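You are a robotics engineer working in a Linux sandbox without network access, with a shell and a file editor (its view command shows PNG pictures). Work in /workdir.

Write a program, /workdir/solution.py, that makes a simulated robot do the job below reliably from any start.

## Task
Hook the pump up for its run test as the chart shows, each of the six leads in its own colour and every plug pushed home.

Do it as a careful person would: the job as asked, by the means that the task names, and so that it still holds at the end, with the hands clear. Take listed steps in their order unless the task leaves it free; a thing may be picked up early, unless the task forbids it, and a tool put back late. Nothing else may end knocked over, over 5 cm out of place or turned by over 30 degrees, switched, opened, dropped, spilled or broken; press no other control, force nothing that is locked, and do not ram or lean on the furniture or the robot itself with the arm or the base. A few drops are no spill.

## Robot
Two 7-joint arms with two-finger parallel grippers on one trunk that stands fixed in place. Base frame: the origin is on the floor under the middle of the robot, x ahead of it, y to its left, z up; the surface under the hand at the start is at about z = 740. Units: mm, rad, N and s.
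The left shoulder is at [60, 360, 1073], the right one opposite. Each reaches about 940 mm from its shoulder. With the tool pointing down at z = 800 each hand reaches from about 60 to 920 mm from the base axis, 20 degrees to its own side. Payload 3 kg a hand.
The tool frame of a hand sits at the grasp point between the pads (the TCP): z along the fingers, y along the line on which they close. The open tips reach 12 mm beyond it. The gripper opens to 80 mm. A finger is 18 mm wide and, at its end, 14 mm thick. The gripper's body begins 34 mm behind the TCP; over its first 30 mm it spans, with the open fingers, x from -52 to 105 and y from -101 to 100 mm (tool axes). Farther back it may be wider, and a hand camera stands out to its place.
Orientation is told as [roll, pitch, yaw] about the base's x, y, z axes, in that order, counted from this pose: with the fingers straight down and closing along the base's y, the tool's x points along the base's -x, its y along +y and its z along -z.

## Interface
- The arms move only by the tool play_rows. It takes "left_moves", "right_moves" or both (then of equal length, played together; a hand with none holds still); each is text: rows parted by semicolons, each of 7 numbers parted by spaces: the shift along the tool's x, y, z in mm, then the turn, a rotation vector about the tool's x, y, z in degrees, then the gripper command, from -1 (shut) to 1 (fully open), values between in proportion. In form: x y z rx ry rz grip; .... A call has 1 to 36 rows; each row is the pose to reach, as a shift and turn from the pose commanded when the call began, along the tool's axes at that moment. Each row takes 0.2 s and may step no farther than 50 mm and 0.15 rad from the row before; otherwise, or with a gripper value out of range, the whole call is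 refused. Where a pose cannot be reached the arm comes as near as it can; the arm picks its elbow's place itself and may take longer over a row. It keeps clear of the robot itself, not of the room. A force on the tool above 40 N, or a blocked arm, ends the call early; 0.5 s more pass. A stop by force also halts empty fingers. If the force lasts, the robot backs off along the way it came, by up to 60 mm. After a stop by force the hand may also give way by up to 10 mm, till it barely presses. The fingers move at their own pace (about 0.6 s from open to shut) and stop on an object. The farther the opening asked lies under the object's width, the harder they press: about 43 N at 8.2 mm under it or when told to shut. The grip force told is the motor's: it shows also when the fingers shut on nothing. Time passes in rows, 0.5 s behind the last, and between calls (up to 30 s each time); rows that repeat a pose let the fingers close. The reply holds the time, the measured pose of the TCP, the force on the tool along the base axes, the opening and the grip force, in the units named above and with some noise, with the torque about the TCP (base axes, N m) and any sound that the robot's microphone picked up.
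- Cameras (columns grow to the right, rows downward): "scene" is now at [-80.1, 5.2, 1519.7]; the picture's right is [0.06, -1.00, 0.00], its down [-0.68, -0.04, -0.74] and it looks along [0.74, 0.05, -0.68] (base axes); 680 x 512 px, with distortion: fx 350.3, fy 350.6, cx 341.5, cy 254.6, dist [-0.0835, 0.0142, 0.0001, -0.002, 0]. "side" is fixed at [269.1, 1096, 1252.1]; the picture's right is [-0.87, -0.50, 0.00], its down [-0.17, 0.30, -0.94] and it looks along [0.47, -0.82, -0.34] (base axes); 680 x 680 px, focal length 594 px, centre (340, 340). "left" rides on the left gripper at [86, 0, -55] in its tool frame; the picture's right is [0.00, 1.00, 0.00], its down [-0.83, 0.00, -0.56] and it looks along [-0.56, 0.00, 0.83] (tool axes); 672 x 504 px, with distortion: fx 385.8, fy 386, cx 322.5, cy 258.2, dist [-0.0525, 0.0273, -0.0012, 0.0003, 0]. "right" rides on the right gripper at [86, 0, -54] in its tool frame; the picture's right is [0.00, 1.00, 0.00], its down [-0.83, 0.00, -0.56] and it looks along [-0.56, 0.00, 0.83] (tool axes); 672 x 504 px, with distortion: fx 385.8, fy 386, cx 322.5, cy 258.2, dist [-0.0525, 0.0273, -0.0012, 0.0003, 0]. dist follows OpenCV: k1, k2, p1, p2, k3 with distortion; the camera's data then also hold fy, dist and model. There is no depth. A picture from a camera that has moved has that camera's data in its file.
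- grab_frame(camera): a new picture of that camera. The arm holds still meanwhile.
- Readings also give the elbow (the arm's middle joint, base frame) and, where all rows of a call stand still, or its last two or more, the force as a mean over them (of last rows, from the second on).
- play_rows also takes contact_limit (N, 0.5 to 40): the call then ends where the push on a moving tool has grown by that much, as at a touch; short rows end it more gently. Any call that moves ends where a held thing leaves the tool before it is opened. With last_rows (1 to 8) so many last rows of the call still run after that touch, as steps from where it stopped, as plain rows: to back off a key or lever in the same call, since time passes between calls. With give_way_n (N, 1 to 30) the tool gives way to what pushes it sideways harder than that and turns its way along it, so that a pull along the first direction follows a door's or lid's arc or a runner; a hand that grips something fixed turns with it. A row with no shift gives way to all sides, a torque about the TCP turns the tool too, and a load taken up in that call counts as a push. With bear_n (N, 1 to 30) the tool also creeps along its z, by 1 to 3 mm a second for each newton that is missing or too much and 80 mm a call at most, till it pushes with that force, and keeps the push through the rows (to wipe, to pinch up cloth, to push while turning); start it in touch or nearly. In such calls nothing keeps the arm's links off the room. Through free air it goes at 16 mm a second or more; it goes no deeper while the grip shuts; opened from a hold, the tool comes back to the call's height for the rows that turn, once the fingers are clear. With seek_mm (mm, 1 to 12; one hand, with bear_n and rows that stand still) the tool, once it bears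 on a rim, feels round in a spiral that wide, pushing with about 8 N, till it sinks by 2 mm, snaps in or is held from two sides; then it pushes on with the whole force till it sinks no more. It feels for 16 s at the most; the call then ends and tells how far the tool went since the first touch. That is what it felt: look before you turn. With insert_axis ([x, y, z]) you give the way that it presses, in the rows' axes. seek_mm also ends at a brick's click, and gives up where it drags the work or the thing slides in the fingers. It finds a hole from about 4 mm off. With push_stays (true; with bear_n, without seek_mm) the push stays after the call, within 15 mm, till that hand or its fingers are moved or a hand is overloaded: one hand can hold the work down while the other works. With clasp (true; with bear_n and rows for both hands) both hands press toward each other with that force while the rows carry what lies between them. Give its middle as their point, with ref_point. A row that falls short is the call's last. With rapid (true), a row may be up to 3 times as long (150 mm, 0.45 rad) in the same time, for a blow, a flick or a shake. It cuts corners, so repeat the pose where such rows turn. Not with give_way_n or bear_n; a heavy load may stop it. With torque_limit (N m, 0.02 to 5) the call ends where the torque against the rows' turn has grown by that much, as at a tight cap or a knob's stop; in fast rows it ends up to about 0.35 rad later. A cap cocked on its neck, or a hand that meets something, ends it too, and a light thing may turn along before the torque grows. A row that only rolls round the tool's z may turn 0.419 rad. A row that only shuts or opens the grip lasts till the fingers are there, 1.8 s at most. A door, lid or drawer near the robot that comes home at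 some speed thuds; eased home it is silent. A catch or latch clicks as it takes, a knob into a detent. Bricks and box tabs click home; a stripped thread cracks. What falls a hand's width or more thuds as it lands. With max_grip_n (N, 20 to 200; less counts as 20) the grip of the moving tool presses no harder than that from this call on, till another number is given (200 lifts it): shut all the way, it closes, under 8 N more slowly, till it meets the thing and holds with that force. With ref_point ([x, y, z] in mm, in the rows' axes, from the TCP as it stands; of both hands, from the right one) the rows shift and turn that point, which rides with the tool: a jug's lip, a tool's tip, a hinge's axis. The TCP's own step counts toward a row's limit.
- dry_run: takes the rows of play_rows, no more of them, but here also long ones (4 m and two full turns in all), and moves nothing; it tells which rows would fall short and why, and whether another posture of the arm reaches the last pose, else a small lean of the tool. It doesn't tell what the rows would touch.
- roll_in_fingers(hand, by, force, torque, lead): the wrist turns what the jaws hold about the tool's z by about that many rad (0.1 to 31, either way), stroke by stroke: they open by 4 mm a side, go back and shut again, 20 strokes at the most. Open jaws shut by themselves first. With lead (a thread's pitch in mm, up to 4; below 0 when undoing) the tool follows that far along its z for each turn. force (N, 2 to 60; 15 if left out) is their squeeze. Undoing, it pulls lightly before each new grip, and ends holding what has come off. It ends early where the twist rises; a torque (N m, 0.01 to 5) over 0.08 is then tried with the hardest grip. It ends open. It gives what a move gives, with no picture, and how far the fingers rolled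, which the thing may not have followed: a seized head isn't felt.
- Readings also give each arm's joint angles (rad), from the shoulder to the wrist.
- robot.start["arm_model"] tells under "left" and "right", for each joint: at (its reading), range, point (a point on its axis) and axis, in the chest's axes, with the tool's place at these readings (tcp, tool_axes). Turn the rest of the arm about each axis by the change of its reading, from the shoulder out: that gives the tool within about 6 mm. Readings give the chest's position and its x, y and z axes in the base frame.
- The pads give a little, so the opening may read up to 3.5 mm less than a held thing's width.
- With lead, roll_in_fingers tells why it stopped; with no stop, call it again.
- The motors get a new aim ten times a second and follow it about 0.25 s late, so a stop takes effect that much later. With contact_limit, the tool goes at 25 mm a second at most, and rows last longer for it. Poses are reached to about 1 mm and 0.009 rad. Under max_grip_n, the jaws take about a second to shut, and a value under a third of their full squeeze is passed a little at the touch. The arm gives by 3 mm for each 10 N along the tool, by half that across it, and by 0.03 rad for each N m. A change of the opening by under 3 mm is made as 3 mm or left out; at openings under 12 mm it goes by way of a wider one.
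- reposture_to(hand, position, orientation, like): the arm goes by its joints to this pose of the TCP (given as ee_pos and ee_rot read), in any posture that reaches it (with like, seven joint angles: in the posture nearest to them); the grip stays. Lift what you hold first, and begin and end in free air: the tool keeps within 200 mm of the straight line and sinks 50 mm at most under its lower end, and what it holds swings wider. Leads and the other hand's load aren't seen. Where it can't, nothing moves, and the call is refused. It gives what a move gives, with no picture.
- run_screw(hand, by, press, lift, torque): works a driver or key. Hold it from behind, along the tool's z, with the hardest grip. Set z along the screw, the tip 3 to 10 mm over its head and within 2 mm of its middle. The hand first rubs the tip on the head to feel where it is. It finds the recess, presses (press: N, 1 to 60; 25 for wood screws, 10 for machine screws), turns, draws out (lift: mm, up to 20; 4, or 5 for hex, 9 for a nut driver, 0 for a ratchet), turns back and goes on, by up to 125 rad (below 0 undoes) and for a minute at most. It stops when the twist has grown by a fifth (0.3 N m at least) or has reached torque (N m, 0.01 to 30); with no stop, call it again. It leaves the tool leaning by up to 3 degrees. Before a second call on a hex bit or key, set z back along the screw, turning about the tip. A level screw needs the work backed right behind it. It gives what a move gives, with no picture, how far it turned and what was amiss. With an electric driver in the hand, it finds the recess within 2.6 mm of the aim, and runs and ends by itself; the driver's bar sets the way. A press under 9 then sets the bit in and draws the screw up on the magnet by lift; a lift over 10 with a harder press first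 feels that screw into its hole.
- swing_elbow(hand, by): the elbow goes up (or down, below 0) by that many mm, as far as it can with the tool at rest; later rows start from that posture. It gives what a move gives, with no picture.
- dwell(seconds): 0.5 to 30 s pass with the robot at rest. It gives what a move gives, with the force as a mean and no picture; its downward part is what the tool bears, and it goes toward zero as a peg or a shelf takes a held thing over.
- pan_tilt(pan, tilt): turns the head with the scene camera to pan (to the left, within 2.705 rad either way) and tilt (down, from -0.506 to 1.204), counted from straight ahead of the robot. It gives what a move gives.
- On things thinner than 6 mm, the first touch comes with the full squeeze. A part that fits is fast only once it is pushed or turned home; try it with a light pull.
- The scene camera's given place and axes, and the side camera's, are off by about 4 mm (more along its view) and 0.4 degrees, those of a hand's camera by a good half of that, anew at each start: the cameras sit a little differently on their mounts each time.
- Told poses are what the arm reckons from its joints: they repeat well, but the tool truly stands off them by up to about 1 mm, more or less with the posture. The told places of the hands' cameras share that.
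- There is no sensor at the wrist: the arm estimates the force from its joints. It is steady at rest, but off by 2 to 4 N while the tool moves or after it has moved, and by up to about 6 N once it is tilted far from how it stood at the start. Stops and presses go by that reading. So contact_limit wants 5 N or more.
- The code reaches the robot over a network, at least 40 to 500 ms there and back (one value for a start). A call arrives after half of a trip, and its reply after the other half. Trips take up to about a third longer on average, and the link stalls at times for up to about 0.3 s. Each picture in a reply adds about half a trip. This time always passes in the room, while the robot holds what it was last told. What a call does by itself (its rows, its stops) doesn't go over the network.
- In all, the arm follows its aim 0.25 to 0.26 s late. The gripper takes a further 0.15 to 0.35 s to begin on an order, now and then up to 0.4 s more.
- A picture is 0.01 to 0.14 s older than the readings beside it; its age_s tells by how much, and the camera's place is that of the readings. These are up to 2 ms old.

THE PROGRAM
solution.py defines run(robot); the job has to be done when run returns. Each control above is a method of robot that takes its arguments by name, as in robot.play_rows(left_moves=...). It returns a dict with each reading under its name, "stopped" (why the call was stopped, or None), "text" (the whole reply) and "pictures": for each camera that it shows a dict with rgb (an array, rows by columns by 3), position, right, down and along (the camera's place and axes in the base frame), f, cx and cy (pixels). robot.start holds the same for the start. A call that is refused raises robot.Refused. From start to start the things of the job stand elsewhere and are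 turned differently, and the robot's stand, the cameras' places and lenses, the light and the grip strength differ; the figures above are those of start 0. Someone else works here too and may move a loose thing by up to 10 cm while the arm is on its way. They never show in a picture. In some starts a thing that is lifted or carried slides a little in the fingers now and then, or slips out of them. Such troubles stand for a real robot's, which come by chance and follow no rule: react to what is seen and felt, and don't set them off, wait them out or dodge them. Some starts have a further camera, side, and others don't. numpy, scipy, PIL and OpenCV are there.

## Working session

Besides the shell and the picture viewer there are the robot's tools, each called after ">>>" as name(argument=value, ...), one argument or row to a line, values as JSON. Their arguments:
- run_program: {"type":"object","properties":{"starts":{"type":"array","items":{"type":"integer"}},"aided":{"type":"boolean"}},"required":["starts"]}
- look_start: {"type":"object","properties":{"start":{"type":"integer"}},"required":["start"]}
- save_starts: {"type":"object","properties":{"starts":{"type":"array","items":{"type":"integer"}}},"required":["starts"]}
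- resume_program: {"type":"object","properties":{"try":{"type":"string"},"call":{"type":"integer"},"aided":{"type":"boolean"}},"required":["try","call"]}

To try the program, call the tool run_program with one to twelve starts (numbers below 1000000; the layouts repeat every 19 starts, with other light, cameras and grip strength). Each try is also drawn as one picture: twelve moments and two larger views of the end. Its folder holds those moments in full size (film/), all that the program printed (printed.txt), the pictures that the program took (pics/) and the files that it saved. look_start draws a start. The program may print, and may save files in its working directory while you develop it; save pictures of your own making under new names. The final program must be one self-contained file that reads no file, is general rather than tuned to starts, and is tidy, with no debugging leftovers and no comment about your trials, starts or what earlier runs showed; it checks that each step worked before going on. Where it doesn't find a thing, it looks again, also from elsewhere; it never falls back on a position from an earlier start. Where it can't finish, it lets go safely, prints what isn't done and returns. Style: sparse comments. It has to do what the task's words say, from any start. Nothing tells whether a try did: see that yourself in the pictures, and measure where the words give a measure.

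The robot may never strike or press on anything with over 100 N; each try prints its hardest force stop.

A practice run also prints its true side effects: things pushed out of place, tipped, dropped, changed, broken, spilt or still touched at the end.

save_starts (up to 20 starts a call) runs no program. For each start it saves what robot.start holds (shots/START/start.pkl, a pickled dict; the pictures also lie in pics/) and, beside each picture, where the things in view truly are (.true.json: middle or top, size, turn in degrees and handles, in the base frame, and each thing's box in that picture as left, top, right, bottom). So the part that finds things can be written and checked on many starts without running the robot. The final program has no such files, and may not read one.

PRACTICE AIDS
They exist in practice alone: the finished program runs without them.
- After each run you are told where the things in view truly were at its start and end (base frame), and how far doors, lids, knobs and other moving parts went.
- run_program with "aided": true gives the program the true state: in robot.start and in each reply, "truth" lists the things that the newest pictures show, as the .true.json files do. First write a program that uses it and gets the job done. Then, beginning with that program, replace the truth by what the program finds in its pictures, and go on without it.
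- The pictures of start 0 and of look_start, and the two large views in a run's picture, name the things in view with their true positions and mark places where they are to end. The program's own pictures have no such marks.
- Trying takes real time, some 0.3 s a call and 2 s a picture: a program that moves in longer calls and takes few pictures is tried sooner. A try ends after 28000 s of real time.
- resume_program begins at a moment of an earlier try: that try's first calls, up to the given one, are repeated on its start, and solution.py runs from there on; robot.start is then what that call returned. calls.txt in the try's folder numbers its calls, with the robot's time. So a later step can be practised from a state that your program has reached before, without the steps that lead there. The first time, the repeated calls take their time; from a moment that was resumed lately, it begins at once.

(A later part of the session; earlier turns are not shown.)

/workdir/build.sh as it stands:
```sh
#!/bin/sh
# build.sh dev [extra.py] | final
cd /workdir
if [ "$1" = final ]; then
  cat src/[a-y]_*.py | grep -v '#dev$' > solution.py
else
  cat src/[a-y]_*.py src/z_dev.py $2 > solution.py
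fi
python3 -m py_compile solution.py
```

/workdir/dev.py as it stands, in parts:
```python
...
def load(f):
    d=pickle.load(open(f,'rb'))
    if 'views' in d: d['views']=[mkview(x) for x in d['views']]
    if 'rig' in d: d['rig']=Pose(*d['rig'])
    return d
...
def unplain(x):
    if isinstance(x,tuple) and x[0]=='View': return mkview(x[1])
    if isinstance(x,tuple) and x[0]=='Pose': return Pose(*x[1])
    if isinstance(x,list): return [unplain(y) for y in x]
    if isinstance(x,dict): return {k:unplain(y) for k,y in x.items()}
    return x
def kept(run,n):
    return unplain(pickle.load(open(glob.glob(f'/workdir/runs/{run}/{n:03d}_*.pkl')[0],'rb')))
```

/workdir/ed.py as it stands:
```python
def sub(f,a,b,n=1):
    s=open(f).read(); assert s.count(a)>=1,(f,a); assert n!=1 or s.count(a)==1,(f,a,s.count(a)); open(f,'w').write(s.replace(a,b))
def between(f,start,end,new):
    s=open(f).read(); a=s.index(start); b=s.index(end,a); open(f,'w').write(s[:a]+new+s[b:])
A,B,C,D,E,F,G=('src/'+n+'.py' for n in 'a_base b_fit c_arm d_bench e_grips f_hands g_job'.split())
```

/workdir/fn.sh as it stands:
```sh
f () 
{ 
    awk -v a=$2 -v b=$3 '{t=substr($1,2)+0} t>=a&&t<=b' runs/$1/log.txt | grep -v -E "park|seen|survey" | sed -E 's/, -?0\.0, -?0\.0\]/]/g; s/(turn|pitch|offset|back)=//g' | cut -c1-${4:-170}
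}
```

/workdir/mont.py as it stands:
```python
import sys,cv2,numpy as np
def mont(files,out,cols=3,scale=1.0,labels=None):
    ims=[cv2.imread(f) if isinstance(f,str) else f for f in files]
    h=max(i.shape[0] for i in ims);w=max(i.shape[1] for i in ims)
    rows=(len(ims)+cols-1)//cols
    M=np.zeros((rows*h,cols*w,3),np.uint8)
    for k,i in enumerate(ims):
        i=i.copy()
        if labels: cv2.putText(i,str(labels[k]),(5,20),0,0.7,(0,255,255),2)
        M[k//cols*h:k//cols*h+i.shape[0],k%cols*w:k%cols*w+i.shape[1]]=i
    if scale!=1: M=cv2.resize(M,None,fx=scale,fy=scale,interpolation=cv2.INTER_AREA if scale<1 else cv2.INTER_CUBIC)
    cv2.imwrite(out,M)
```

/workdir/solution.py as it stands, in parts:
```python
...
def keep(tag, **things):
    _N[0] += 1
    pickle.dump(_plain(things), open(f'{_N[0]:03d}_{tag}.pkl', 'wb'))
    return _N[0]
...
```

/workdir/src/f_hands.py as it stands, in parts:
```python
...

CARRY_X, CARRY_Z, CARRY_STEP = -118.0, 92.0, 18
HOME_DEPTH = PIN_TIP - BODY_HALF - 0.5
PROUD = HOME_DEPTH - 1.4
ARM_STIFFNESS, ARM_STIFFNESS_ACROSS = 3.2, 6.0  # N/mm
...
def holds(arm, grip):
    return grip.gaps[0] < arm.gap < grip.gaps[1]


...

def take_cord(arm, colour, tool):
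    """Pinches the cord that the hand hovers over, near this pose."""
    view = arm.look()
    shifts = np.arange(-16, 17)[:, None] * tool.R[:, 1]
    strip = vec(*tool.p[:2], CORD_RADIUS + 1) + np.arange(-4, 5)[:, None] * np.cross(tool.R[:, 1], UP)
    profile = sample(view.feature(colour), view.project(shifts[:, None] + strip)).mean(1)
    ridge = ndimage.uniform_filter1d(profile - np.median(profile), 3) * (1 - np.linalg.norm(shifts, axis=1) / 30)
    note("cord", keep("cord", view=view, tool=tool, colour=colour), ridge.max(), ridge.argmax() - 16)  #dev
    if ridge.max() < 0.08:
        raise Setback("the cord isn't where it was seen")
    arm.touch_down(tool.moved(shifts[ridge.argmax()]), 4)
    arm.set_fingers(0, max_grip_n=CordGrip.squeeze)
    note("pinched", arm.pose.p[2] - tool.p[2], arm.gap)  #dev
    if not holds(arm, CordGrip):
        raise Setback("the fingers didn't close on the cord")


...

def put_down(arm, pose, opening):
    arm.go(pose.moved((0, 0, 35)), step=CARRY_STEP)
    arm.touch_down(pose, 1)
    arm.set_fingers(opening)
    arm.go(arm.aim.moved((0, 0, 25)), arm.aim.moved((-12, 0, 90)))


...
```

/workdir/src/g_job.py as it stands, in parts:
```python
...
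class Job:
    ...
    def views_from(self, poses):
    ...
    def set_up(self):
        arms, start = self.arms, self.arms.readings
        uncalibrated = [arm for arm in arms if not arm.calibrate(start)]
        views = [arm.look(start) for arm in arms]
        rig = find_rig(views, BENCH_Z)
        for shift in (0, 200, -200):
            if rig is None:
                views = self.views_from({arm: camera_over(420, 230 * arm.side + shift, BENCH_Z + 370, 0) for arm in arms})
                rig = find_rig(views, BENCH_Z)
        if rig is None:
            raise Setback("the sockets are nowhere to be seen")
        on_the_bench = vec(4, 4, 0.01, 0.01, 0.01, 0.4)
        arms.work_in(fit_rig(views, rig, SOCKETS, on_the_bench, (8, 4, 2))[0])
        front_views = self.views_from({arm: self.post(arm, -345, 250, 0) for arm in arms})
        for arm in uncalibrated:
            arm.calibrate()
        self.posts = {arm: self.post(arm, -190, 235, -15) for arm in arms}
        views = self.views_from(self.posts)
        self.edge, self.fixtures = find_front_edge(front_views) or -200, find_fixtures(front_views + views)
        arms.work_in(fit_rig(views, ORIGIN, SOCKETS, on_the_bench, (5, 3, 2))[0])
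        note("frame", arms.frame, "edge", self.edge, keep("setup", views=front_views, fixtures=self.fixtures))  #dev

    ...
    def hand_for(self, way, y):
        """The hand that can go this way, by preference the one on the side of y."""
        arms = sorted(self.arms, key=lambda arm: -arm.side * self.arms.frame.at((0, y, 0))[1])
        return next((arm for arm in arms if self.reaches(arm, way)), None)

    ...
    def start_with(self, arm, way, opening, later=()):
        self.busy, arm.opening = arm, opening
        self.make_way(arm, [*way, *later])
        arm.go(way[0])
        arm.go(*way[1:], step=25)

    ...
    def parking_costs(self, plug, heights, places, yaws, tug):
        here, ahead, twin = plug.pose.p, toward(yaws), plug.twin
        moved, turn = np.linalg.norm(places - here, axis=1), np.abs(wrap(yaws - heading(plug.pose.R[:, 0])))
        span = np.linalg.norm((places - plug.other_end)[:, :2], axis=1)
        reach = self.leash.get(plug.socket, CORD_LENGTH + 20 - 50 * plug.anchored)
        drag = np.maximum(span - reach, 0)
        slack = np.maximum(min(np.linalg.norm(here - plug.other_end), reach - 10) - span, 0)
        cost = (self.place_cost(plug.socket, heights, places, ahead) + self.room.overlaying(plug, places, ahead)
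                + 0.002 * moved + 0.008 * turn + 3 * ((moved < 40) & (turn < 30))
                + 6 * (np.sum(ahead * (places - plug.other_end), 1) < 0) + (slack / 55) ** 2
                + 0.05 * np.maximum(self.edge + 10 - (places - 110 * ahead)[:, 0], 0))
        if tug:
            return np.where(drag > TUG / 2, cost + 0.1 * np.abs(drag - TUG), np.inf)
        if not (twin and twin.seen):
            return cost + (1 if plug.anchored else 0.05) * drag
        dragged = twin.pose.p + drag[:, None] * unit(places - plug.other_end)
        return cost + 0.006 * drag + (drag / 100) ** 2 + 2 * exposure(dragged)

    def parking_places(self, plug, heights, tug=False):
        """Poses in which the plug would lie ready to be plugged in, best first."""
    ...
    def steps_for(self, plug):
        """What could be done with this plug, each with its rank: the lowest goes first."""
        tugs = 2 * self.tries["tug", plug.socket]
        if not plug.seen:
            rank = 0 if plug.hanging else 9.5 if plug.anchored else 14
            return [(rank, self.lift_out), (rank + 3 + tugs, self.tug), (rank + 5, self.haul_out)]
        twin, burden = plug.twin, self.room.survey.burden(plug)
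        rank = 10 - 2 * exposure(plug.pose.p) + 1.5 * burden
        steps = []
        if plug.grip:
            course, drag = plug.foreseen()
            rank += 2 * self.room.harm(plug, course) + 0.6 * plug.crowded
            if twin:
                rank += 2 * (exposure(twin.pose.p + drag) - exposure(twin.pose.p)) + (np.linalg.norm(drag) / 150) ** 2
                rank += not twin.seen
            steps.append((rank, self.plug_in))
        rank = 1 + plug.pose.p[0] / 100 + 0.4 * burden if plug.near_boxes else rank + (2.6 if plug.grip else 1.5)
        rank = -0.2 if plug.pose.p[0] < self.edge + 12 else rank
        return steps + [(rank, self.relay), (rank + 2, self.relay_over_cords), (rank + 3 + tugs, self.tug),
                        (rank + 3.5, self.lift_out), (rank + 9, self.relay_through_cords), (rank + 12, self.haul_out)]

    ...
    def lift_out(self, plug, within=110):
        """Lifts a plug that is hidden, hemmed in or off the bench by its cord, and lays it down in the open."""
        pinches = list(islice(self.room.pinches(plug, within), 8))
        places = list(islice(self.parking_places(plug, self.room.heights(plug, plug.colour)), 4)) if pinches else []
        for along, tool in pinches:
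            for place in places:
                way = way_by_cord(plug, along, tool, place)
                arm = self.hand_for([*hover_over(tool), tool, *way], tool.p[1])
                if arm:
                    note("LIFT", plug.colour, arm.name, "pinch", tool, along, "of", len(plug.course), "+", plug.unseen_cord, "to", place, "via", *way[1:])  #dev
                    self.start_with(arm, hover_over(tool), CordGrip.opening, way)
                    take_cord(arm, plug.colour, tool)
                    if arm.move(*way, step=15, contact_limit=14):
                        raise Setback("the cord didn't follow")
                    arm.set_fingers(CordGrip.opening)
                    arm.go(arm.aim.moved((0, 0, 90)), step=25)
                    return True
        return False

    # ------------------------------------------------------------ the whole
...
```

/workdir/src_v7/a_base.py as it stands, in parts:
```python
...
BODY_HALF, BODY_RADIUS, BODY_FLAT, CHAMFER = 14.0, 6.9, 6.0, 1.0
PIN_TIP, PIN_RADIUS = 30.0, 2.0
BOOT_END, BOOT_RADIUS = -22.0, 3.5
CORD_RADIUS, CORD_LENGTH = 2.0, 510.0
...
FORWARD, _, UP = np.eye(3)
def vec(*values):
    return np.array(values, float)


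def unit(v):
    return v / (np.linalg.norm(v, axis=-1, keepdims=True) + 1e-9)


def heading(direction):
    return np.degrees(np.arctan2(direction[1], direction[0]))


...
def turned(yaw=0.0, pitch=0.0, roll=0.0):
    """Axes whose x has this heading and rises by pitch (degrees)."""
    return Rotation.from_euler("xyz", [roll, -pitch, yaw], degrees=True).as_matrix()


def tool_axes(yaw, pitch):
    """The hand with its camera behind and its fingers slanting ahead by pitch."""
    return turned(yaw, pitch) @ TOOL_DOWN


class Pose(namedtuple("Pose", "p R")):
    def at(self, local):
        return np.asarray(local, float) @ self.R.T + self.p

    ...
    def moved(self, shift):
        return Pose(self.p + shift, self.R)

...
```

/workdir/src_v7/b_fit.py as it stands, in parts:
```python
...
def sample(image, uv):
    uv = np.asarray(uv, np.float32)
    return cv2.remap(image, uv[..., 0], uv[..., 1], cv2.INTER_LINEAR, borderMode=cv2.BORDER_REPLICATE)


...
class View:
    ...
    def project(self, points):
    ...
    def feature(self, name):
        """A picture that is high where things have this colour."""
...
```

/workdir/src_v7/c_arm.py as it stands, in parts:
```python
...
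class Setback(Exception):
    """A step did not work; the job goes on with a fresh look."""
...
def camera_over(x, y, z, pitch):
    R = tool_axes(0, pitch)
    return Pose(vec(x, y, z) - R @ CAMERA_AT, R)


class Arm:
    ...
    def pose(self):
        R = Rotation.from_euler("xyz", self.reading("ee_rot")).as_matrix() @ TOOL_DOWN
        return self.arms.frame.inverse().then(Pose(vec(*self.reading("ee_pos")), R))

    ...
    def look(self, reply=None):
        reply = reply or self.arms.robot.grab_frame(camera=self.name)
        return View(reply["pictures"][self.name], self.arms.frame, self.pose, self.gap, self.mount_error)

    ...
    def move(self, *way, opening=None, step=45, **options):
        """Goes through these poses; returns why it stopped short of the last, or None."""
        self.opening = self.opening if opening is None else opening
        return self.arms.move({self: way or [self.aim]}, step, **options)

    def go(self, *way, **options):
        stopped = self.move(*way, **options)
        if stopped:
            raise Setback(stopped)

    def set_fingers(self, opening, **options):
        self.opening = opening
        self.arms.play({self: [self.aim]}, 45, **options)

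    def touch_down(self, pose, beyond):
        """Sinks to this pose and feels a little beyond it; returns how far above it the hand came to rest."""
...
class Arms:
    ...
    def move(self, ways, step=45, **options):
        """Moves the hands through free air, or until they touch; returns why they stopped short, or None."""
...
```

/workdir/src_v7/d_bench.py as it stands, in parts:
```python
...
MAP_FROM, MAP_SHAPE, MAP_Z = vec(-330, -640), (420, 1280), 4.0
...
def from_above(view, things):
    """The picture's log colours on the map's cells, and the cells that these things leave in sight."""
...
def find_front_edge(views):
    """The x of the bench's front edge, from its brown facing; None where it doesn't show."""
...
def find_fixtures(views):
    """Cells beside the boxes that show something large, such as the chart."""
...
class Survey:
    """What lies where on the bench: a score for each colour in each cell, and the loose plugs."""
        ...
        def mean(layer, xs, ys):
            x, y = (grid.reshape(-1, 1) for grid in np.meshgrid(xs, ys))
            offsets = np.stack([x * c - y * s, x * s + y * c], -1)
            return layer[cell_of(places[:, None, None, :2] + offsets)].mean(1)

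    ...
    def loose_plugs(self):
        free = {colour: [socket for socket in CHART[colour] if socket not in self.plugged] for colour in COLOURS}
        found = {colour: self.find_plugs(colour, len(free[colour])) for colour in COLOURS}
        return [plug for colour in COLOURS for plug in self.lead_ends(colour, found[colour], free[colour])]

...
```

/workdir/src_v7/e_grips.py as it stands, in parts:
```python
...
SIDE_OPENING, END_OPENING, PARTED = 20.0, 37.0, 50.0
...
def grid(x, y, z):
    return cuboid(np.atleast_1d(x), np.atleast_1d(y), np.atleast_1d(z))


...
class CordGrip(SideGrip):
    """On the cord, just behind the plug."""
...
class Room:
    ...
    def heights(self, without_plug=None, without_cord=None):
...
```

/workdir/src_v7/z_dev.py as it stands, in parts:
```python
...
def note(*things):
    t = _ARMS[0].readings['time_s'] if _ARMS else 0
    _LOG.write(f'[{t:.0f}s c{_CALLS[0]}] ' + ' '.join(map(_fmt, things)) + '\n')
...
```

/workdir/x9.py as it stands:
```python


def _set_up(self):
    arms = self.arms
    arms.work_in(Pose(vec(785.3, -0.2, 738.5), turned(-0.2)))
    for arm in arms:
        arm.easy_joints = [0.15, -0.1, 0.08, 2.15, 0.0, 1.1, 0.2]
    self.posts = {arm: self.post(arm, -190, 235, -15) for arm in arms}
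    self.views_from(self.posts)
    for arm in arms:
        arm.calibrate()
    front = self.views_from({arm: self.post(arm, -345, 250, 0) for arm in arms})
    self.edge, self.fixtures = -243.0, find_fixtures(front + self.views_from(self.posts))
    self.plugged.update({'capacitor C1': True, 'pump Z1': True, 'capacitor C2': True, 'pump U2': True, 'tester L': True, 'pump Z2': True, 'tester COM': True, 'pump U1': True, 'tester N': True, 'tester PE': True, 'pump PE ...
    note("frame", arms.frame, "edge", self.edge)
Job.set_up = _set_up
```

>>> resume_program(
  try="021_start10",
  call=459,
)

```text
start 10: the program ran to its end; ended at 1332 s after 326 calls; force stops 0; side effects: none; picture: runs/027_start10/film.png
truly, at the start (base frame, mm): red test lead middle [744.0, -126.0, 743.0]; red test plug middle [774.0, 152.0, 746.0], turned -6.0 degrees; red test plug middle [714.0, -404.0, 746.0], turned 174.0 degrees; blue test lead middle [740.0, -43.0, 746.0]; blue test plug middle [736.0, 235.0, 746.0], turned -173.0 degrees; blue test plug middle [738.0, -321.0, 746.0], turned 7.0 degrees; green test lead middle [593.0, 83.0, 743.0]; green test plug middle [580.0, 362.0, 746.0], turned 3.0 degrees; green test plug middle [608.0, -196.0, 746.0], turned -177.0 degrees; yellow test lead middle [576.0, -53.0, 743.0]; yellow test plug middle [540.0, 221.0, 746.0], turned 22.0 degrees; yellow test plug middle [576.0, -332.0, 746.0], turned 179.0 degrees; white test lead middle [718.0, 91.0, 743.0]; white test plug middle [685.0, 369.0, 746.0], turned 9.0 degrees; white test plug middle [733.0, -187.0, 747.0], turned 178.0 degrees; black test lead middle [627.0, -103.0, 743.0]
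truly, at the end (base frame, mm): red test lead middle [679.0, 10.0, 757.0]; red test plug middle [774.0, 190.0, 782.0], turned -91.0 degrees; red test plug middle [774.0, -114.0, 782.0], turned -89.0 degrees; blue test lead middle [650.0, 1.0, 759.0]; blue test plug middle [774.0, 152.0, 782.0], turned -90.0 degrees; blue test plug middle [774.0, -152.0, 782.0], turned 91.0 degrees; green test lead middle [672.0, -62.0, 765.0]; green test plug middle [774.0, 114.0, 782.0], turned -90.0 degrees; green test plug middle [774.0, -266.0, 782.0], turned 38.0 degrees; yellow test lead middle [577.0, 13.0, 678.0]; yellow test plug middle [524.0, 17.0, 436.0], turned 56.0 degrees; yellow test plug middle [774.0, 19.0, 782.0], turned -90.0 degrees; white test lead middle [666.0, -42.0, 762.0]; white test plug middle [774.0, -19.0, 782.0], turned -90.0 degrees; white test plug middle [774.0, -190.0, 782.0], turned -90.0 degrees; black test lead middle [706.0, -1.0, 764.0]
Trying anew: the fingers didn't close on the cord
Trying anew: the plug isn't where it was seen
Trying anew: the fingers didn't close on the cord
Trying anew: the fingers didn't close on the cord
Trying anew: the fingers didn't close on the cord
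Trying anew: the fingers didn't close on the cord
Trying anew: the fingers didn't close on the cord
Trying anew: the fingers didn't close on the cord
Trying anew: the fingers didn't close on the cord
Trying anew: the fingers didn't close on the cord
Trying anew: the fingers didn't close on the cord
Trying anew: the fingers didn't close on the cord
Not done: yellow plug in tester AUX
```

```bash
cd /workdir && ./build.sh dev && . ./fn.sh; f 027_start10 690 900 170 | grep -v dry | head -40; grep survey runs/027_start10/log.txt | head -3 | cut -c1-60; cat t_look.py
```

```text
[699s c1] UNTWIST right [-121.6, -233.4, 276.0][179.9, 14.8, -179.7] [1.093, 0.819, -1.241, 1.566, 0.724, 1.587, -0.234]
[715s c14] frame [785.3, -0.2, 738.5][-0.2] edge -243.00
[726s c27] LIFT yellow right pinch [-202.0, -7.2, 14.4][-4.2, -22.0, 180.0] 163 of 199 + 309.00 to [-191.0, 324.0, 6.0][84.0] via [-192.5, 9.3, 50.5][-4.2, -22.0, 180.0] 
[736s c31] cord 2 1.59 -6
[745s c35] pinched 6.08 2.90
[780s c52] LIFT yellow right pinch [-220.3, -7.8, 12.0][-26.5, -0.0, 180.0] 186 of 202 + 306.00 to [-191.0, 324.0, 6.0][84.0] via [-215.1, 3.1, 49.9][-26.5, -0.0, 180.0] 
[791s c56] cord 4 0.83 -13
[798s c59] pinched 1.80 0.60
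[798s c59] SETBACK the fingers didn't close on the cord
[821s c72] RELAY  yellow left [-98.7, 11.6, 6.0][14.2] to [-167.0, 324.0, 6.0][55.0] SideGrip(0, 22, -13)
[831s c76] close 6 [-100.2, 14.9, 20.2][22.7, -50.0, -2.1] 0.30 [-0.6, 3.6, 14.2]
[851s c90] LIFT yellow left pinch [-220.9, 6.5, 12.0][-25.9, -0.0, 180.0] 183 of 199 + 309.00 to [-191.0, 324.0, 6.0][84.0] via [-212.8, 14.2, 49.8][-25.9, -0.0, 180.0] [
[864s c94] cord 8 1.16 -7
[870s c97] pinched 1.90 0.00
[870s c97] SETBACK the fingers didn't close on the cord
[895s c112] LIFT yellow left pinch [-220.7, 6.3, 12.0][-26.4, -0.0, 180.0] 183 of 199 + 309.00 to [-191.0, 324.0, 6.0][84.0] via [-212.8, 14.2, 49.8][-26.4, -0.0, 180.0] 
[726s c22] survey 1 0 loose 11 in 5 views [[0.194, -0.312], 
[780s c47] survey 3 0 loose 11 in 5 views [[0.185, -0.3], [0
[821s c69] survey 5 1 loose 11 in 5 views [[0.161, -0.276], 
from dev import *
import re
def show(run,ns,out,cols=2,scale=1.0,crop=(130,1150)):
    ims=[]
    for n in ns:
        d=kept(run,n)
        standing=[mouth_of(s)+cuboid((-44,0),(-9,9),(-8,8)) for s in d['plugged']]
        sv=Survey(d['views'],d['fixtures'],d['edge'],d['plugged'])
        plugs=[p for p in sv.loose_plugs() if p.seen]
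        im=draw_survey(sv,plugs)[70:350,crop[0]:crop[1]].copy()
        cv2.putText(im,str(n),(5,20),0,.7,(255,255,255),2)
        ims.append(im)
    while len(ims)%cols: ims.append(ims[0]*0)
    cv2.imwrite(out,cv2.resize(np.vstack([np.hstack(ims[i:i+cols]) for i in range(0,len(ims),cols)]),None,fx=scale,fy=scale,interpolation=cv2.INTER_AREA))
def surveys(run): return [int(m) for m in re.findall(r'survey (\d+)',open(f'/workdir/runs/{run}/log.txt').read())]
if __name__=='__main__':
    run=sys.argv[1]; ns=surveys(run); a,b,c=map(int,sys.argv[2].split(':'))
    print(ns[a:b:c]); show(run,ns[a:b:c],'v/sv.png',2,0.8)
```

View /workdir/runs/027_start10/film.png

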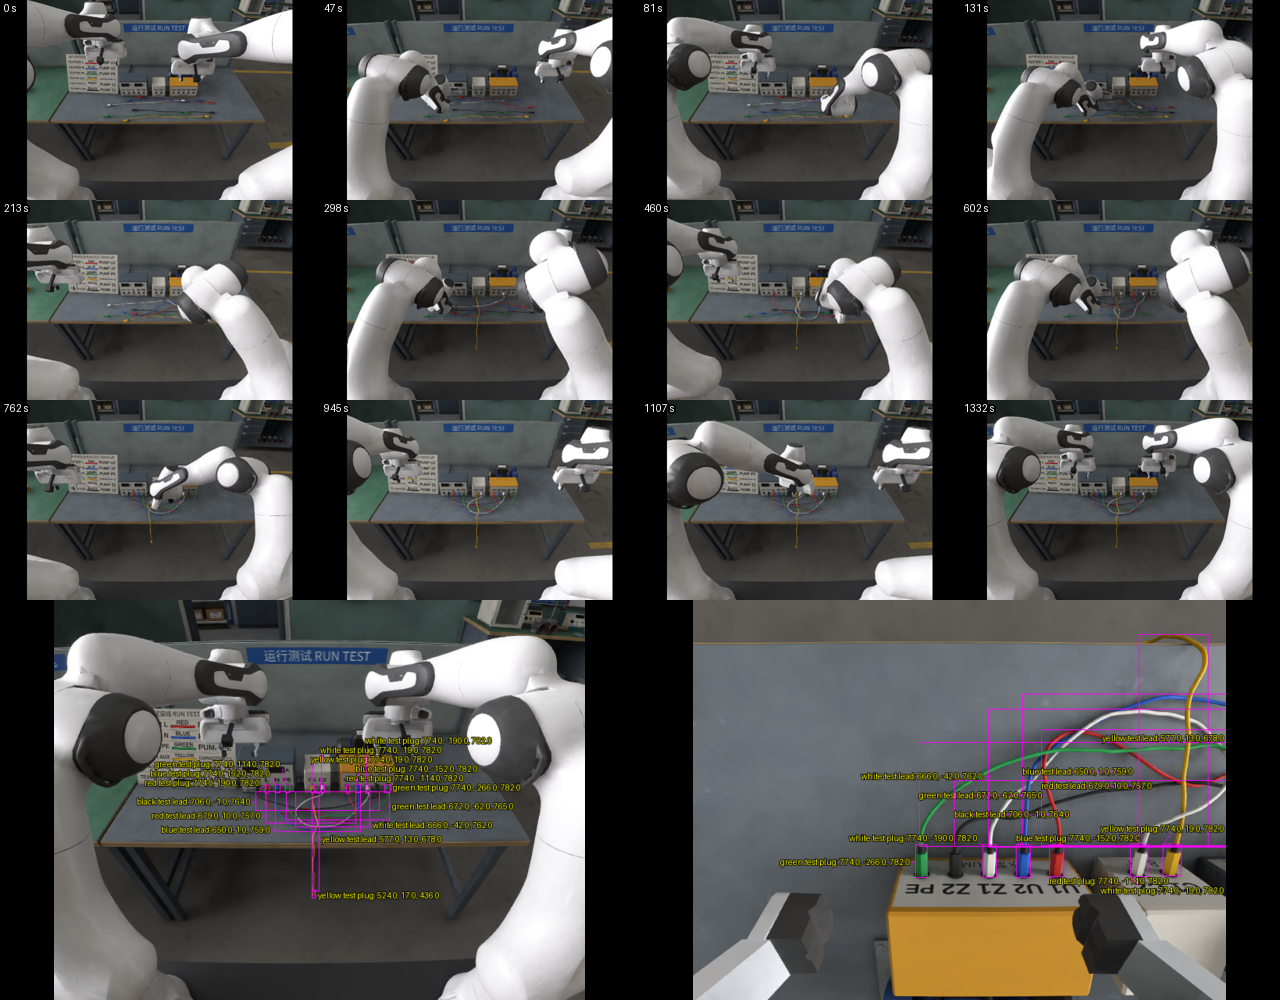

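```bash
cd /workdir && cat > t_edge.py <<'EOF'
from dev import *
out=[]
for f in sorted(glob.glob('runs/02[1356]_start*/001_setup.pkl')):
    d=unplain(pickle.load(open(f,'rb'))); profiles=[]
    for view in d['views']:
        colours, seen = from_above(view, [])
        brown = np.ma.array(colours[..., 0] - colours[..., 2], mask=~seen)[:200, 240:-240]
        profiles.append(np.ma.median(brown[:-5] - brown[5:], axis=1).filled(0))
    drop = ndimage.uniform_filter1d(np.mean(profiles, 0), 3)
    out.append((round(float(drop.max()),2),int(MAP_FROM[0]+np.argmax(drop)+4)))
print(sorted(out))
EOF
python3 t_edge.py; for f in runs/02[356]_start*/log.txt; do grep -E "RELAY|PLUG IN" $f | python3 -c "
import sys,re
for l in sys.stdin:
    m=re.search(r'\[(-?[\d.]+), (-?[\d.]+), [\d.]+\]\[(-?[\d.]+)',l)
    if float(m[1])<-222: print('$f'[5:17], l[:95].strip())"; done
```

```text
[(0.4, -245), (0.42, -242), (0.44, -243), (0.44, -242), (0.45, -244), (0.46, -244), (0.47, -245), (0.47, -243), (0.47, -243), (0.47, -241), (0.48, -244), (0.48, -244), (0.48, -244), (0.48, -243), (0.48, -243), (0.48, -243), (0.48, -243), (0.48, -243), (0.49, -244), (0.49, -244), (0.49, -244), (0.49, -243), (0.49, -243), (0.49, -243), (0.49, -243), (0.49, -243), (0.49, -243), (0.49, -243), (0.5, -244), (0.5, -243), (0.5, -243), (0.5, -243), (0.5, -243), (0.5, -242), (0.51, -244), (0.51, -244)]
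023_start15/ [590s c328] PLUG IN yellow tester AUX left [-228.8, 175.6, 6.0][108.4, 0.0, 0.0] SideGrip(turn=
023_start29/ [7s c18] RELAY  yellow left [-243.6, 214.9, 6.0][112.4, -0.0, -0.0] to [-165.0, 252.0, 6.0][84.
025_start19/ [564s c387] PLUG IN yellow tester AUX left [-222.5, 253.1, 6.0][98.1, -0.0, 0.0] SideGrip(turn=
025_start22/ [522s c429] PLUG IN yellow tester AUX left [-229.0, 227.7, 6.0][97.2, -0.0, 0.0] SideGrip(turn=
025_start48/ [7s c25] RELAY  yellow left [-243.1, 217.1, 6.0][112.2, -0.0, 0.0] to [-167.0, 264.0, 6.0][84.0
026_start56/ [550s c443] PLUG IN red tester L right [-226.2, 207.4, 6.0][116.7, 0.0, -0.0] SideGrip(turn=0,
026_start67/ [9s c25] RELAY  yellow left [-242.8, 218.5, 6.0][111.9, -0.0, 0.0] to [-162.0, 252.0, 6.0][84.0
```

```bash
cd /workdir && cat build.sh && ./build.sh final && cat > t_tidy.py <<'EOF'
import ast,re,collections
src=open('solution.py').read(); tree=ast.parse(src)
names=collections.Counter(re.findall(r'[A-Za-z_]\w*',src))
print('used once:',[n.id for n in ast.walk(tree) if isinstance(n,ast.Name) and isinstance(n.ctx,ast.Store) and names[n.id]==1],
      [n.name for n in ast.walk(tree) if isinstance(n,(ast.FunctionDef,ast.ClassDef)) and names[n.name]==1],
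      [n.attr for n in ast.walk(tree) if isinstance(n,ast.Attribute) and isinstance(n.ctx,ast.Store) and names[n.attr]==1])
for fn in ast.walk(tree):
    if isinstance(fn,ast.FunctionDef):
        st={n.id for n in ast.walk(fn) if isinstance(n,ast.Name) and isinstance(n.ctx,ast.Store)}|{a.arg for a in fn.args.args}
        ld={n.id for n in ast.walk(fn) if isinstance(n,ast.Name) and isinstance(n.ctx,ast.Load)}
        if st-ld-{'_','self'}: print('unused in',fn.name,st-ld-{'_','self'})
L=src.split('\n'); print(len(L),'lines; >120:',[(i+1,len(l)) for i,l in enumerate(L) if len(l)>120])
print('triple blanks',[i for i in range(len(L)-2) if not any(L[i:i+3])], 'dev words',[w for w in ('note','keep(','Spy','truth','pickle','open(') if w in src])
EOF
python3 t_tidy.py; ./build.sh dev
```

```text
#!/bin/sh
# build.sh dev [extra.py] | final
cd /workdir
if [ "$1" = final ]; then
  cat src/[a-y]_*.py | grep -v '#dev$' > solution.py
else
  cat src/[a-y]_*.py src/z_dev.py $2 > solution.py
fi
python3 -m py_compile solution.py
used once: [] ['__iter__'] []
unused in pad_outline {'pose'}
unused in fitted_to {'plug'}
unused in shifts_up {'plug'}
1805 lines; >120: [(395, 134), (620, 122), (649, 126), (718, 125), (915, 121), (937, 121), (1047, 134), (1091, 128), (1119, 124), (1245, 126), (1373, 122), (1390, 122), (1405, 122), (1581, 121)]
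triple blanks [888] dev words []
```

```bash
cd /workdir && cat > t_hist.py <<'EOF'
# t_hist.py : for each survey, the plugs' places; prints plugs that moved toward the edge without being handled
from dev import *
import re, multiprocessing as mp
def one(run):
    L=open(f'runs/{run}/log.txt').read().split('\n'); out=[]; last={}; act=''
    for l in L:
        m=re.search(r'\] (RELAY|PLUG IN|LIFT) +(tug )?(\w+)',l)
        if m: act=re.sub(r', -?0\.0|, 6\.0','',l)[:100]
        m=re.search(r'survey (\d+)',l)
        if not m: continue
        d=kept(run,int(m[1])); sv=Survey(d['views'],d['fixtures'],d['edge'],d['plugged'])
        now={p.socket:(p.pose.p[:2].round(),round(heading(p.pose.R[:,0])),p.seen,p.anchored,p.colour,(p.course[:,0].min() if len(p.course) else 0)-d['edge']) for p in sv.loose_plugs()}
        for s,(p,h,seen,anch,col,cm) in now.items():
            if s in last and p[0]<d['edge']+28 and p[0]<last[s][0][0]-6:
                out.append(f'{run} {m[1]} {col} {s} {last[s][0]} {last[s][1]} -> {p} {h} seen={seen} anch={anch} cordmargin {cm:.0f} | {act}')
        last=now
    return out
if __name__=='__main__':
    runs=[r[5:] for a in sys.argv[1:] for r in sorted(glob.glob(f'runs/{a}*'))]
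    with mp.Pool(4) as P:
        for o in P.imap(one,runs):
            for l in o: print(l,flush=True)
EOF
nproc; time timeout 570 python3 t_hist.py 025 026 | cut -c1-230
```

```text
2
025_start19 37 yellow tester AUX [-213.  243.] 93 -> [-222.  253.] 98 seen=True anch=True cordmargin 24 | [515s c362] PLUG IN yellow capacitor C1 right [-181.9, -309.4][-86.9] SideGrip(turn=0, pitch=29, bac
025_start23 39 red tester L [-208.   76.] 93 -> [-221.   73.] 101 seen=True anch=True cordmargin 28 | [486s c423] PLUG IN red pump U1 right [-106.4, -418.3][-108.8] SideGrip(turn=0, pitch=29, back=8) 
025_start23 58 yellow capacitor C1 [-170. -218.] -93 -> [-216. -144.] -88 seen=True anch=True cordmargin 25 | [715s c567] RELAY  yellow right [-170.1, -217.5][-93.5] to [-215.0, -144.0][-84.0] EndGrip(turn=96, 
025_start24 26 yellow tester AUX [-222.  196.] 96 -> [-232.  206.] 104 seen=True anch=True cordmargin 19 | [351s c294] PLUG IN yellow capacitor C1 right [-197.5, -356.0][-87.9] SideGrip(turn=0, pitch=29, bac
026_start20 60 yellow tester AUX [-210.  219.] 94 -> [-220.  225.] 96 seen=True anch=True cordmargin 28 | [741s c578] PLUG IN yellow capacitor C1 right [-183.6, -333.8][-87.7] SideGrip(turn=0, pitch=29, bac
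026_start49 32 red pump U1 [-108. -249.] -90 -> [-222. -221.] -93 seen=True anch=True cordmargin 23 | [325s c302] RELAY  red right [-108.0, -249.5][-89.6] to [-216.0, -204.0][-84.0] SideGrip(turn=0, pit
026_start49 36 red pump U1 [-222. -221.] -93 -> [-229. -227.] -94 seen=True anch=True cordmargin 17 | [378s c339] PLUG IN white pump Z1 right [-120.1, -225.1][-94.9] SideGrip(turn=0, pitch=26, back=8) c
026_start56 28 red tester L [-194.  198.] 109 -> [-223.  205.] 108 seen=True anch=True cordmargin 28 | [290s c261] PLUG IN blue tester N right [-125.3, 274.7][61.3] SideGrip(turn=0, pitch=33, back=11) 
real	3m1.753s
user	5m48.157s
sys	0m6.474s
```

```bash
cd /workdir && python3 - <<'EOF'
from ed import *
between(F,"def take_cord(","def put_down(",'''def pinch(arm):
    arm.set_fingers(0, max_grip_n=CordGrip.squeeze)
    note("pinched", arm.pose, arm.gap)  #dev
    if not holds(arm, CordGrip):
        raise Setback("the fingers didn't close on the cord")


def take_cord(arm, colour, tool):
    """Pinches the cord that the hand hovers over, near this pose."""
    view = arm.look()
    shifts = np.arange(-16, 17)[:, None] * tool.R[:, 1]
    strip = vec(*tool.p[:2], CORD_RADIUS + 1) + np.arange(-4, 5)[:, None] * np.cross(tool.R[:, 1], UP)
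    profile = sample(view.feature(colour), view.project(shifts[:, None] + strip)).mean(1)
    ridge = ndimage.uniform_filter1d(profile - np.median(profile), 3) * (1 - np.linalg.norm(shifts, axis=1) / 30)
    note("cord", keep("cord", view=view, tool=tool, colour=colour), ridge.max(), ridge.argmax() - 16)  #dev
    if ridge.max() < 0.08:
        raise Setback("the cord isn't where it was seen")
    arm.touch_down(tool.moved(shifts[ridge.argmax()]), 4)
    pinch(arm)


def dangling_cord(views, colour, edge, y):
    """Where these pictures show a cord hanging in front of the bench, a little above its plug."""
    levels = np.arange(-28, -360, -4)
    places = grid(np.arange(-66, 6, 1.5) + edge, np.arange(-90, 90, 1.5) + y, levels).reshape(-1, len(levels), 3)
    ridges = [cv2.morphologyEx(view.feature(colour), cv2.MORPH_TOPHAT, np.ones((1, 31), np.uint8)) for view in views]
    in_all = np.min([sample(cv2.blur(ridge, (5, 1)), view.project(places)) for view, ridge in zip(views, ridges)], 0)
    in_all = ndimage.uniform_filter1d(in_all, 5, axis=1)
    strength = in_all.max(0)
    end = np.argmin(np.append(strength > max(0.3 * np.median(strength[:8]), 0.08), False))
    level = end - DANGLE // 4 + 3
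    note("dangling", keep("dangling", views=views, colour=colour, edge=edge, y=y), levels[end - 1], strength[::4])  #dev
    if level < 0:
        raise Setback("no cord shows below the bench's edge")
    return places[in_all[:, level].argmax(), level]


def way_down(place, tail, R):
    """From where a plug dangles over this place on a tail of cord, down so that it lies over."""
    return [Pose(place.at((-15 - back * tail, 0, 20 + height * (tail + 15))), R)
            for back, height in ((0, 1), (0.55, 0.62), (0.9, 0))]


def way_by_cord(plug, along, tool, place):
    """From the pinch on a cord up till its plug dangles, and on to lay it down in this place."""
    tail, leash = len(plug.course) - along + plug.unseen_cord - BOOT_END, along - 10 if plug.anchored else np.inf
    R = turned(heading(place.R[:, 0]) - heading(plug.course[along + 7] - plug.course[along - 7])) @ tool.R
    clear = Pose(vec(plug.course[-1, 0] - 28, plug.course[-1, 1], tool.p[2]), tool.R) if plug.hanging else tool
    way = [clear.moved(40 * UP), clear.moved((tail + 35) * UP), *way_down(place, tail, R)]
    slack = [min(leash - np.linalg.norm(pose.p - plug.other_end), 0) for pose in way]
    return [tool.moved(25 * UP)] + [pose.moved(s * unit(pose.p - plug.other_end)) for pose, s in zip(way, slack)]


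def carry_by_cord(arm, way):
    if arm.move(*way, step=15, contact_limit=14):
        raise Setback("the cord didn't follow")
    arm.set_fingers(CordGrip.opening)
    arm.go(arm.aim.moved((0, 0, 90)), step=25)


''')
sub(F,"CARRY_X, CARRY_Z, CARRY_STEP = -118.0, 92.0, 18\n","CARRY_X, CARRY_Z, CARRY_STEP = -118.0, 92.0, 18\nDANGLE = 80  # mm from a hanging plug's tip up to where its cord is pinched\n")
sub(G,'''                    if arm.move(*way, step=15, contact_limit=14):
                        raise Setback("the cord didn't follow")
                    arm.set_fingers(CordGrip.opening)
                    arm.go(arm.aim.moved((0, 0, 90)), step=25)
                    return True
        return False
''','''                    carry_by_cord(arm, way)
                    return True
        return False

    def fish_up(self, plug):
        """Fetches a plug that hangs far over the bench's edge: its cord is pinched from the front."""
        y = plug.pose.p[1]
        posts = [camera_over(self.edge - 200, y + aside, 20, 15) for aside in (55, -55)]
        above = camera_over(self.edge - 200, y, 230, 15)
        arm = plug.hanging and self.hand_for([above, *posts], y)
        if not arm:
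            return False
        self.start_with(arm, [above], 80, posts)
        views = []
        for post in posts:
            arm.go(post)
            views.append(arm.look())
        arm.go(above)
        tool = Pose(dangling_cord(views, plug.colour, self.edge, y) - (3, 0, 0), tool_axes(0, 75))
        approach = [above, tool.moved((-70, 0, 20)), tool]
        lifted = Pose(vec(tool.p[0] - 40, tool.p[1], DANGLE + 50), tool_axes(0, 45))
        for place in islice(self.parking_places(plug, self.room.heights(plug, plug.colour)), 4):
            landing = way_down(place, DANGLE - PIN_TIP, tool_axes(heading(place.R[:, 0]) + 180, 0))
            way = [tool.moved((-35, 0, 45)), lifted, Pose(landing[0].p + 40 * UP, landing[0].R), *landing]
            arm = self.hand_for(approach + way, place.p[1])
            if arm:
                note("FISH", plug.colour, arm.name, tool, "to", place)  #dev
                self.start_with(arm, approach, PARTED, way)
                pinch(arm)
                carry_by_cord(arm, way)
                return True
        return False
''')
sub(G,'''            return [(rank, self.lift_out), (rank + 3 + tugs, self.tug), (rank + 5, self.haul_out)]
''','''            out_of_reach = plug.anchored and plug.unseen_cord > 120
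            return [(rank + 4 * out_of_reach, self.lift_out), (rank + 1, self.fish_up), (rank + 3 + tugs, self.tug),
                    (rank + 5, self.haul_out)]
''')
sub(G,"slack = np.maximum(min(np.linalg.norm(here - plug.other_end), reach - 10) - span, 0)",
      "slack = np.maximum(min(np.linalg.norm(here - plug.other_end) + plug.unseen_cord, reach - 10) - span, 0)")
sub(G,'''        front_views = self.views_from({arm: self.post(arm, -345, 250, 0) for arm in arms})
        for arm in uncalibrated:
''','''        for x in -345, -400, -290:
            front_views = self.views_from({arm: self.post(arm, x, 250, 0) for arm in arms})
            self.edge = find_front_edge(front_views)
            if self.edge:
                break
        else:
            raise Setback("the bench's front edge is nowhere to be seen")
        for arm in uncalibrated:
''')
sub(G,"self.edge, self.fixtures = find_front_edge(front_views) or -200, find_fixtures(front_views + views)","self.fixtures = find_fixtures(front_views + views)")
EOF
./build.sh dev x9.py
```

```text
(no output)
```

```bash
cd /workdir && python3 - <<'EOF'
from ed import *
sub(F,"DANGLE = 80  # mm from a hanging plug's tip up to where its cord is pinched","DANGLE = 56  # mm from a hanging plug's middle up to where its cord is pinched")
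sub(F,"level = end - DANGLE // 4 + 3","level = end - round((DANGLE + BODY_HALF) / 4)")
sub(G,"way_down(place, DANGLE - PIN_TIP,","way_down(place, DANGLE,")
sub(G,"tool.p[1], DANGLE + 50)","tool.p[1], DANGLE + 75)")
EOF
./build.sh dev x9.py
```

```text
(no output)
```

>>> resume_program(
  try="021_start10",
  call=459,
)

```text
start 10: the program ran to its end; ended at 1615 s after 515 calls; force stops 1, the hardest at 51 N; side effects: none; picture: runs/028_start10/film.png
truly, at the start (base frame, mm): red test lead middle [744.0, -126.0, 743.0]; red test plug middle [774.0, 152.0, 746.0], turned -6.0 degrees; red test plug middle [714.0, -404.0, 746.0], turned 174.0 degrees; blue test lead middle [740.0, -43.0, 746.0]; blue test plug middle [736.0, 235.0, 746.0], turned -173.0 degrees; blue test plug middle [738.0, -321.0, 746.0], turned 7.0 degrees; green test lead middle [593.0, 83.0, 743.0]; green test plug middle [580.0, 362.0, 746.0], turned 3.0 degrees; green test plug middle [608.0, -196.0, 746.0], turned -177.0 degrees; yellow test lead middle [576.0, -53.0, 743.0]; yellow test plug middle [540.0, 221.0, 746.0], turned 22.0 degrees; yellow test plug middle [576.0, -332.0, 746.0], turned 179.0 degrees; white test lead middle [718.0, 91.0, 743.0]; white test plug middle [685.0, 369.0, 746.0], turned 9.0 degrees; white test plug middle [733.0, -187.0, 747.0], turned 178.0 degrees; black test lead middle [627.0, -103.0, 743.0]
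truly, at the end (base frame, mm): red test lead middle [680.0, 10.0, 757.0]; red test plug middle [774.0, 190.0, 782.0], turned -91.0 degrees; red test plug middle [774.0, -114.0, 782.0], turned -89.0 degrees; blue test lead middle [651.0, 1.0, 757.0]; blue test plug middle [774.0, 152.0, 782.0], turned -90.0 degrees; blue test plug middle [774.0, -152.0, 782.0], turned 91.0 degrees; green test lead middle [672.0, -63.0, 764.0]; green test plug middle [774.0, 114.0, 782.0], turned -90.0 degrees; green test plug middle [774.0, -266.0, 782.0], turned 20.0 degrees; yellow test lead middle [659.0, 133.0, 765.0]; yellow test plug middle [774.0, 266.0, 782.0], turned 90.0 degrees; yellow test plug middle [774.0, 19.0, 782.0], turned -90.0 degrees; white test lead middle [679.0, -36.0, 762.0]; white test plug middle [774.0, -19.0, 782.0], turned -90.0 degrees; white test plug middle [774.0, -190.0, 782.0], turned -90.0 degrees; black test lead middle [707.0, -1.0, 763.0]
Trying anew: the cord isn't where it was seen
Trying anew: no cord shows below the bench's edge
Trying anew: no cord shows below the bench's edge
Trying anew: no cord shows below the bench's edge
Trying anew: the cord isn't where it was seen
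Trying anew: no cord shows below the bench's edge
Trying anew: the cord isn't where it was seen
Trying anew: no cord shows below the bench's edge
Trying anew: the cord isn't where it was seen
Trying anew: the cord isn't where it was seen
Trying anew: no cord shows below the bench's edge
Trying anew: the cord isn't where it was seen
Trying anew: the cord isn't where it was seen
Trying anew: the cord isn't where it was seen
All six leads are plugged home.
```

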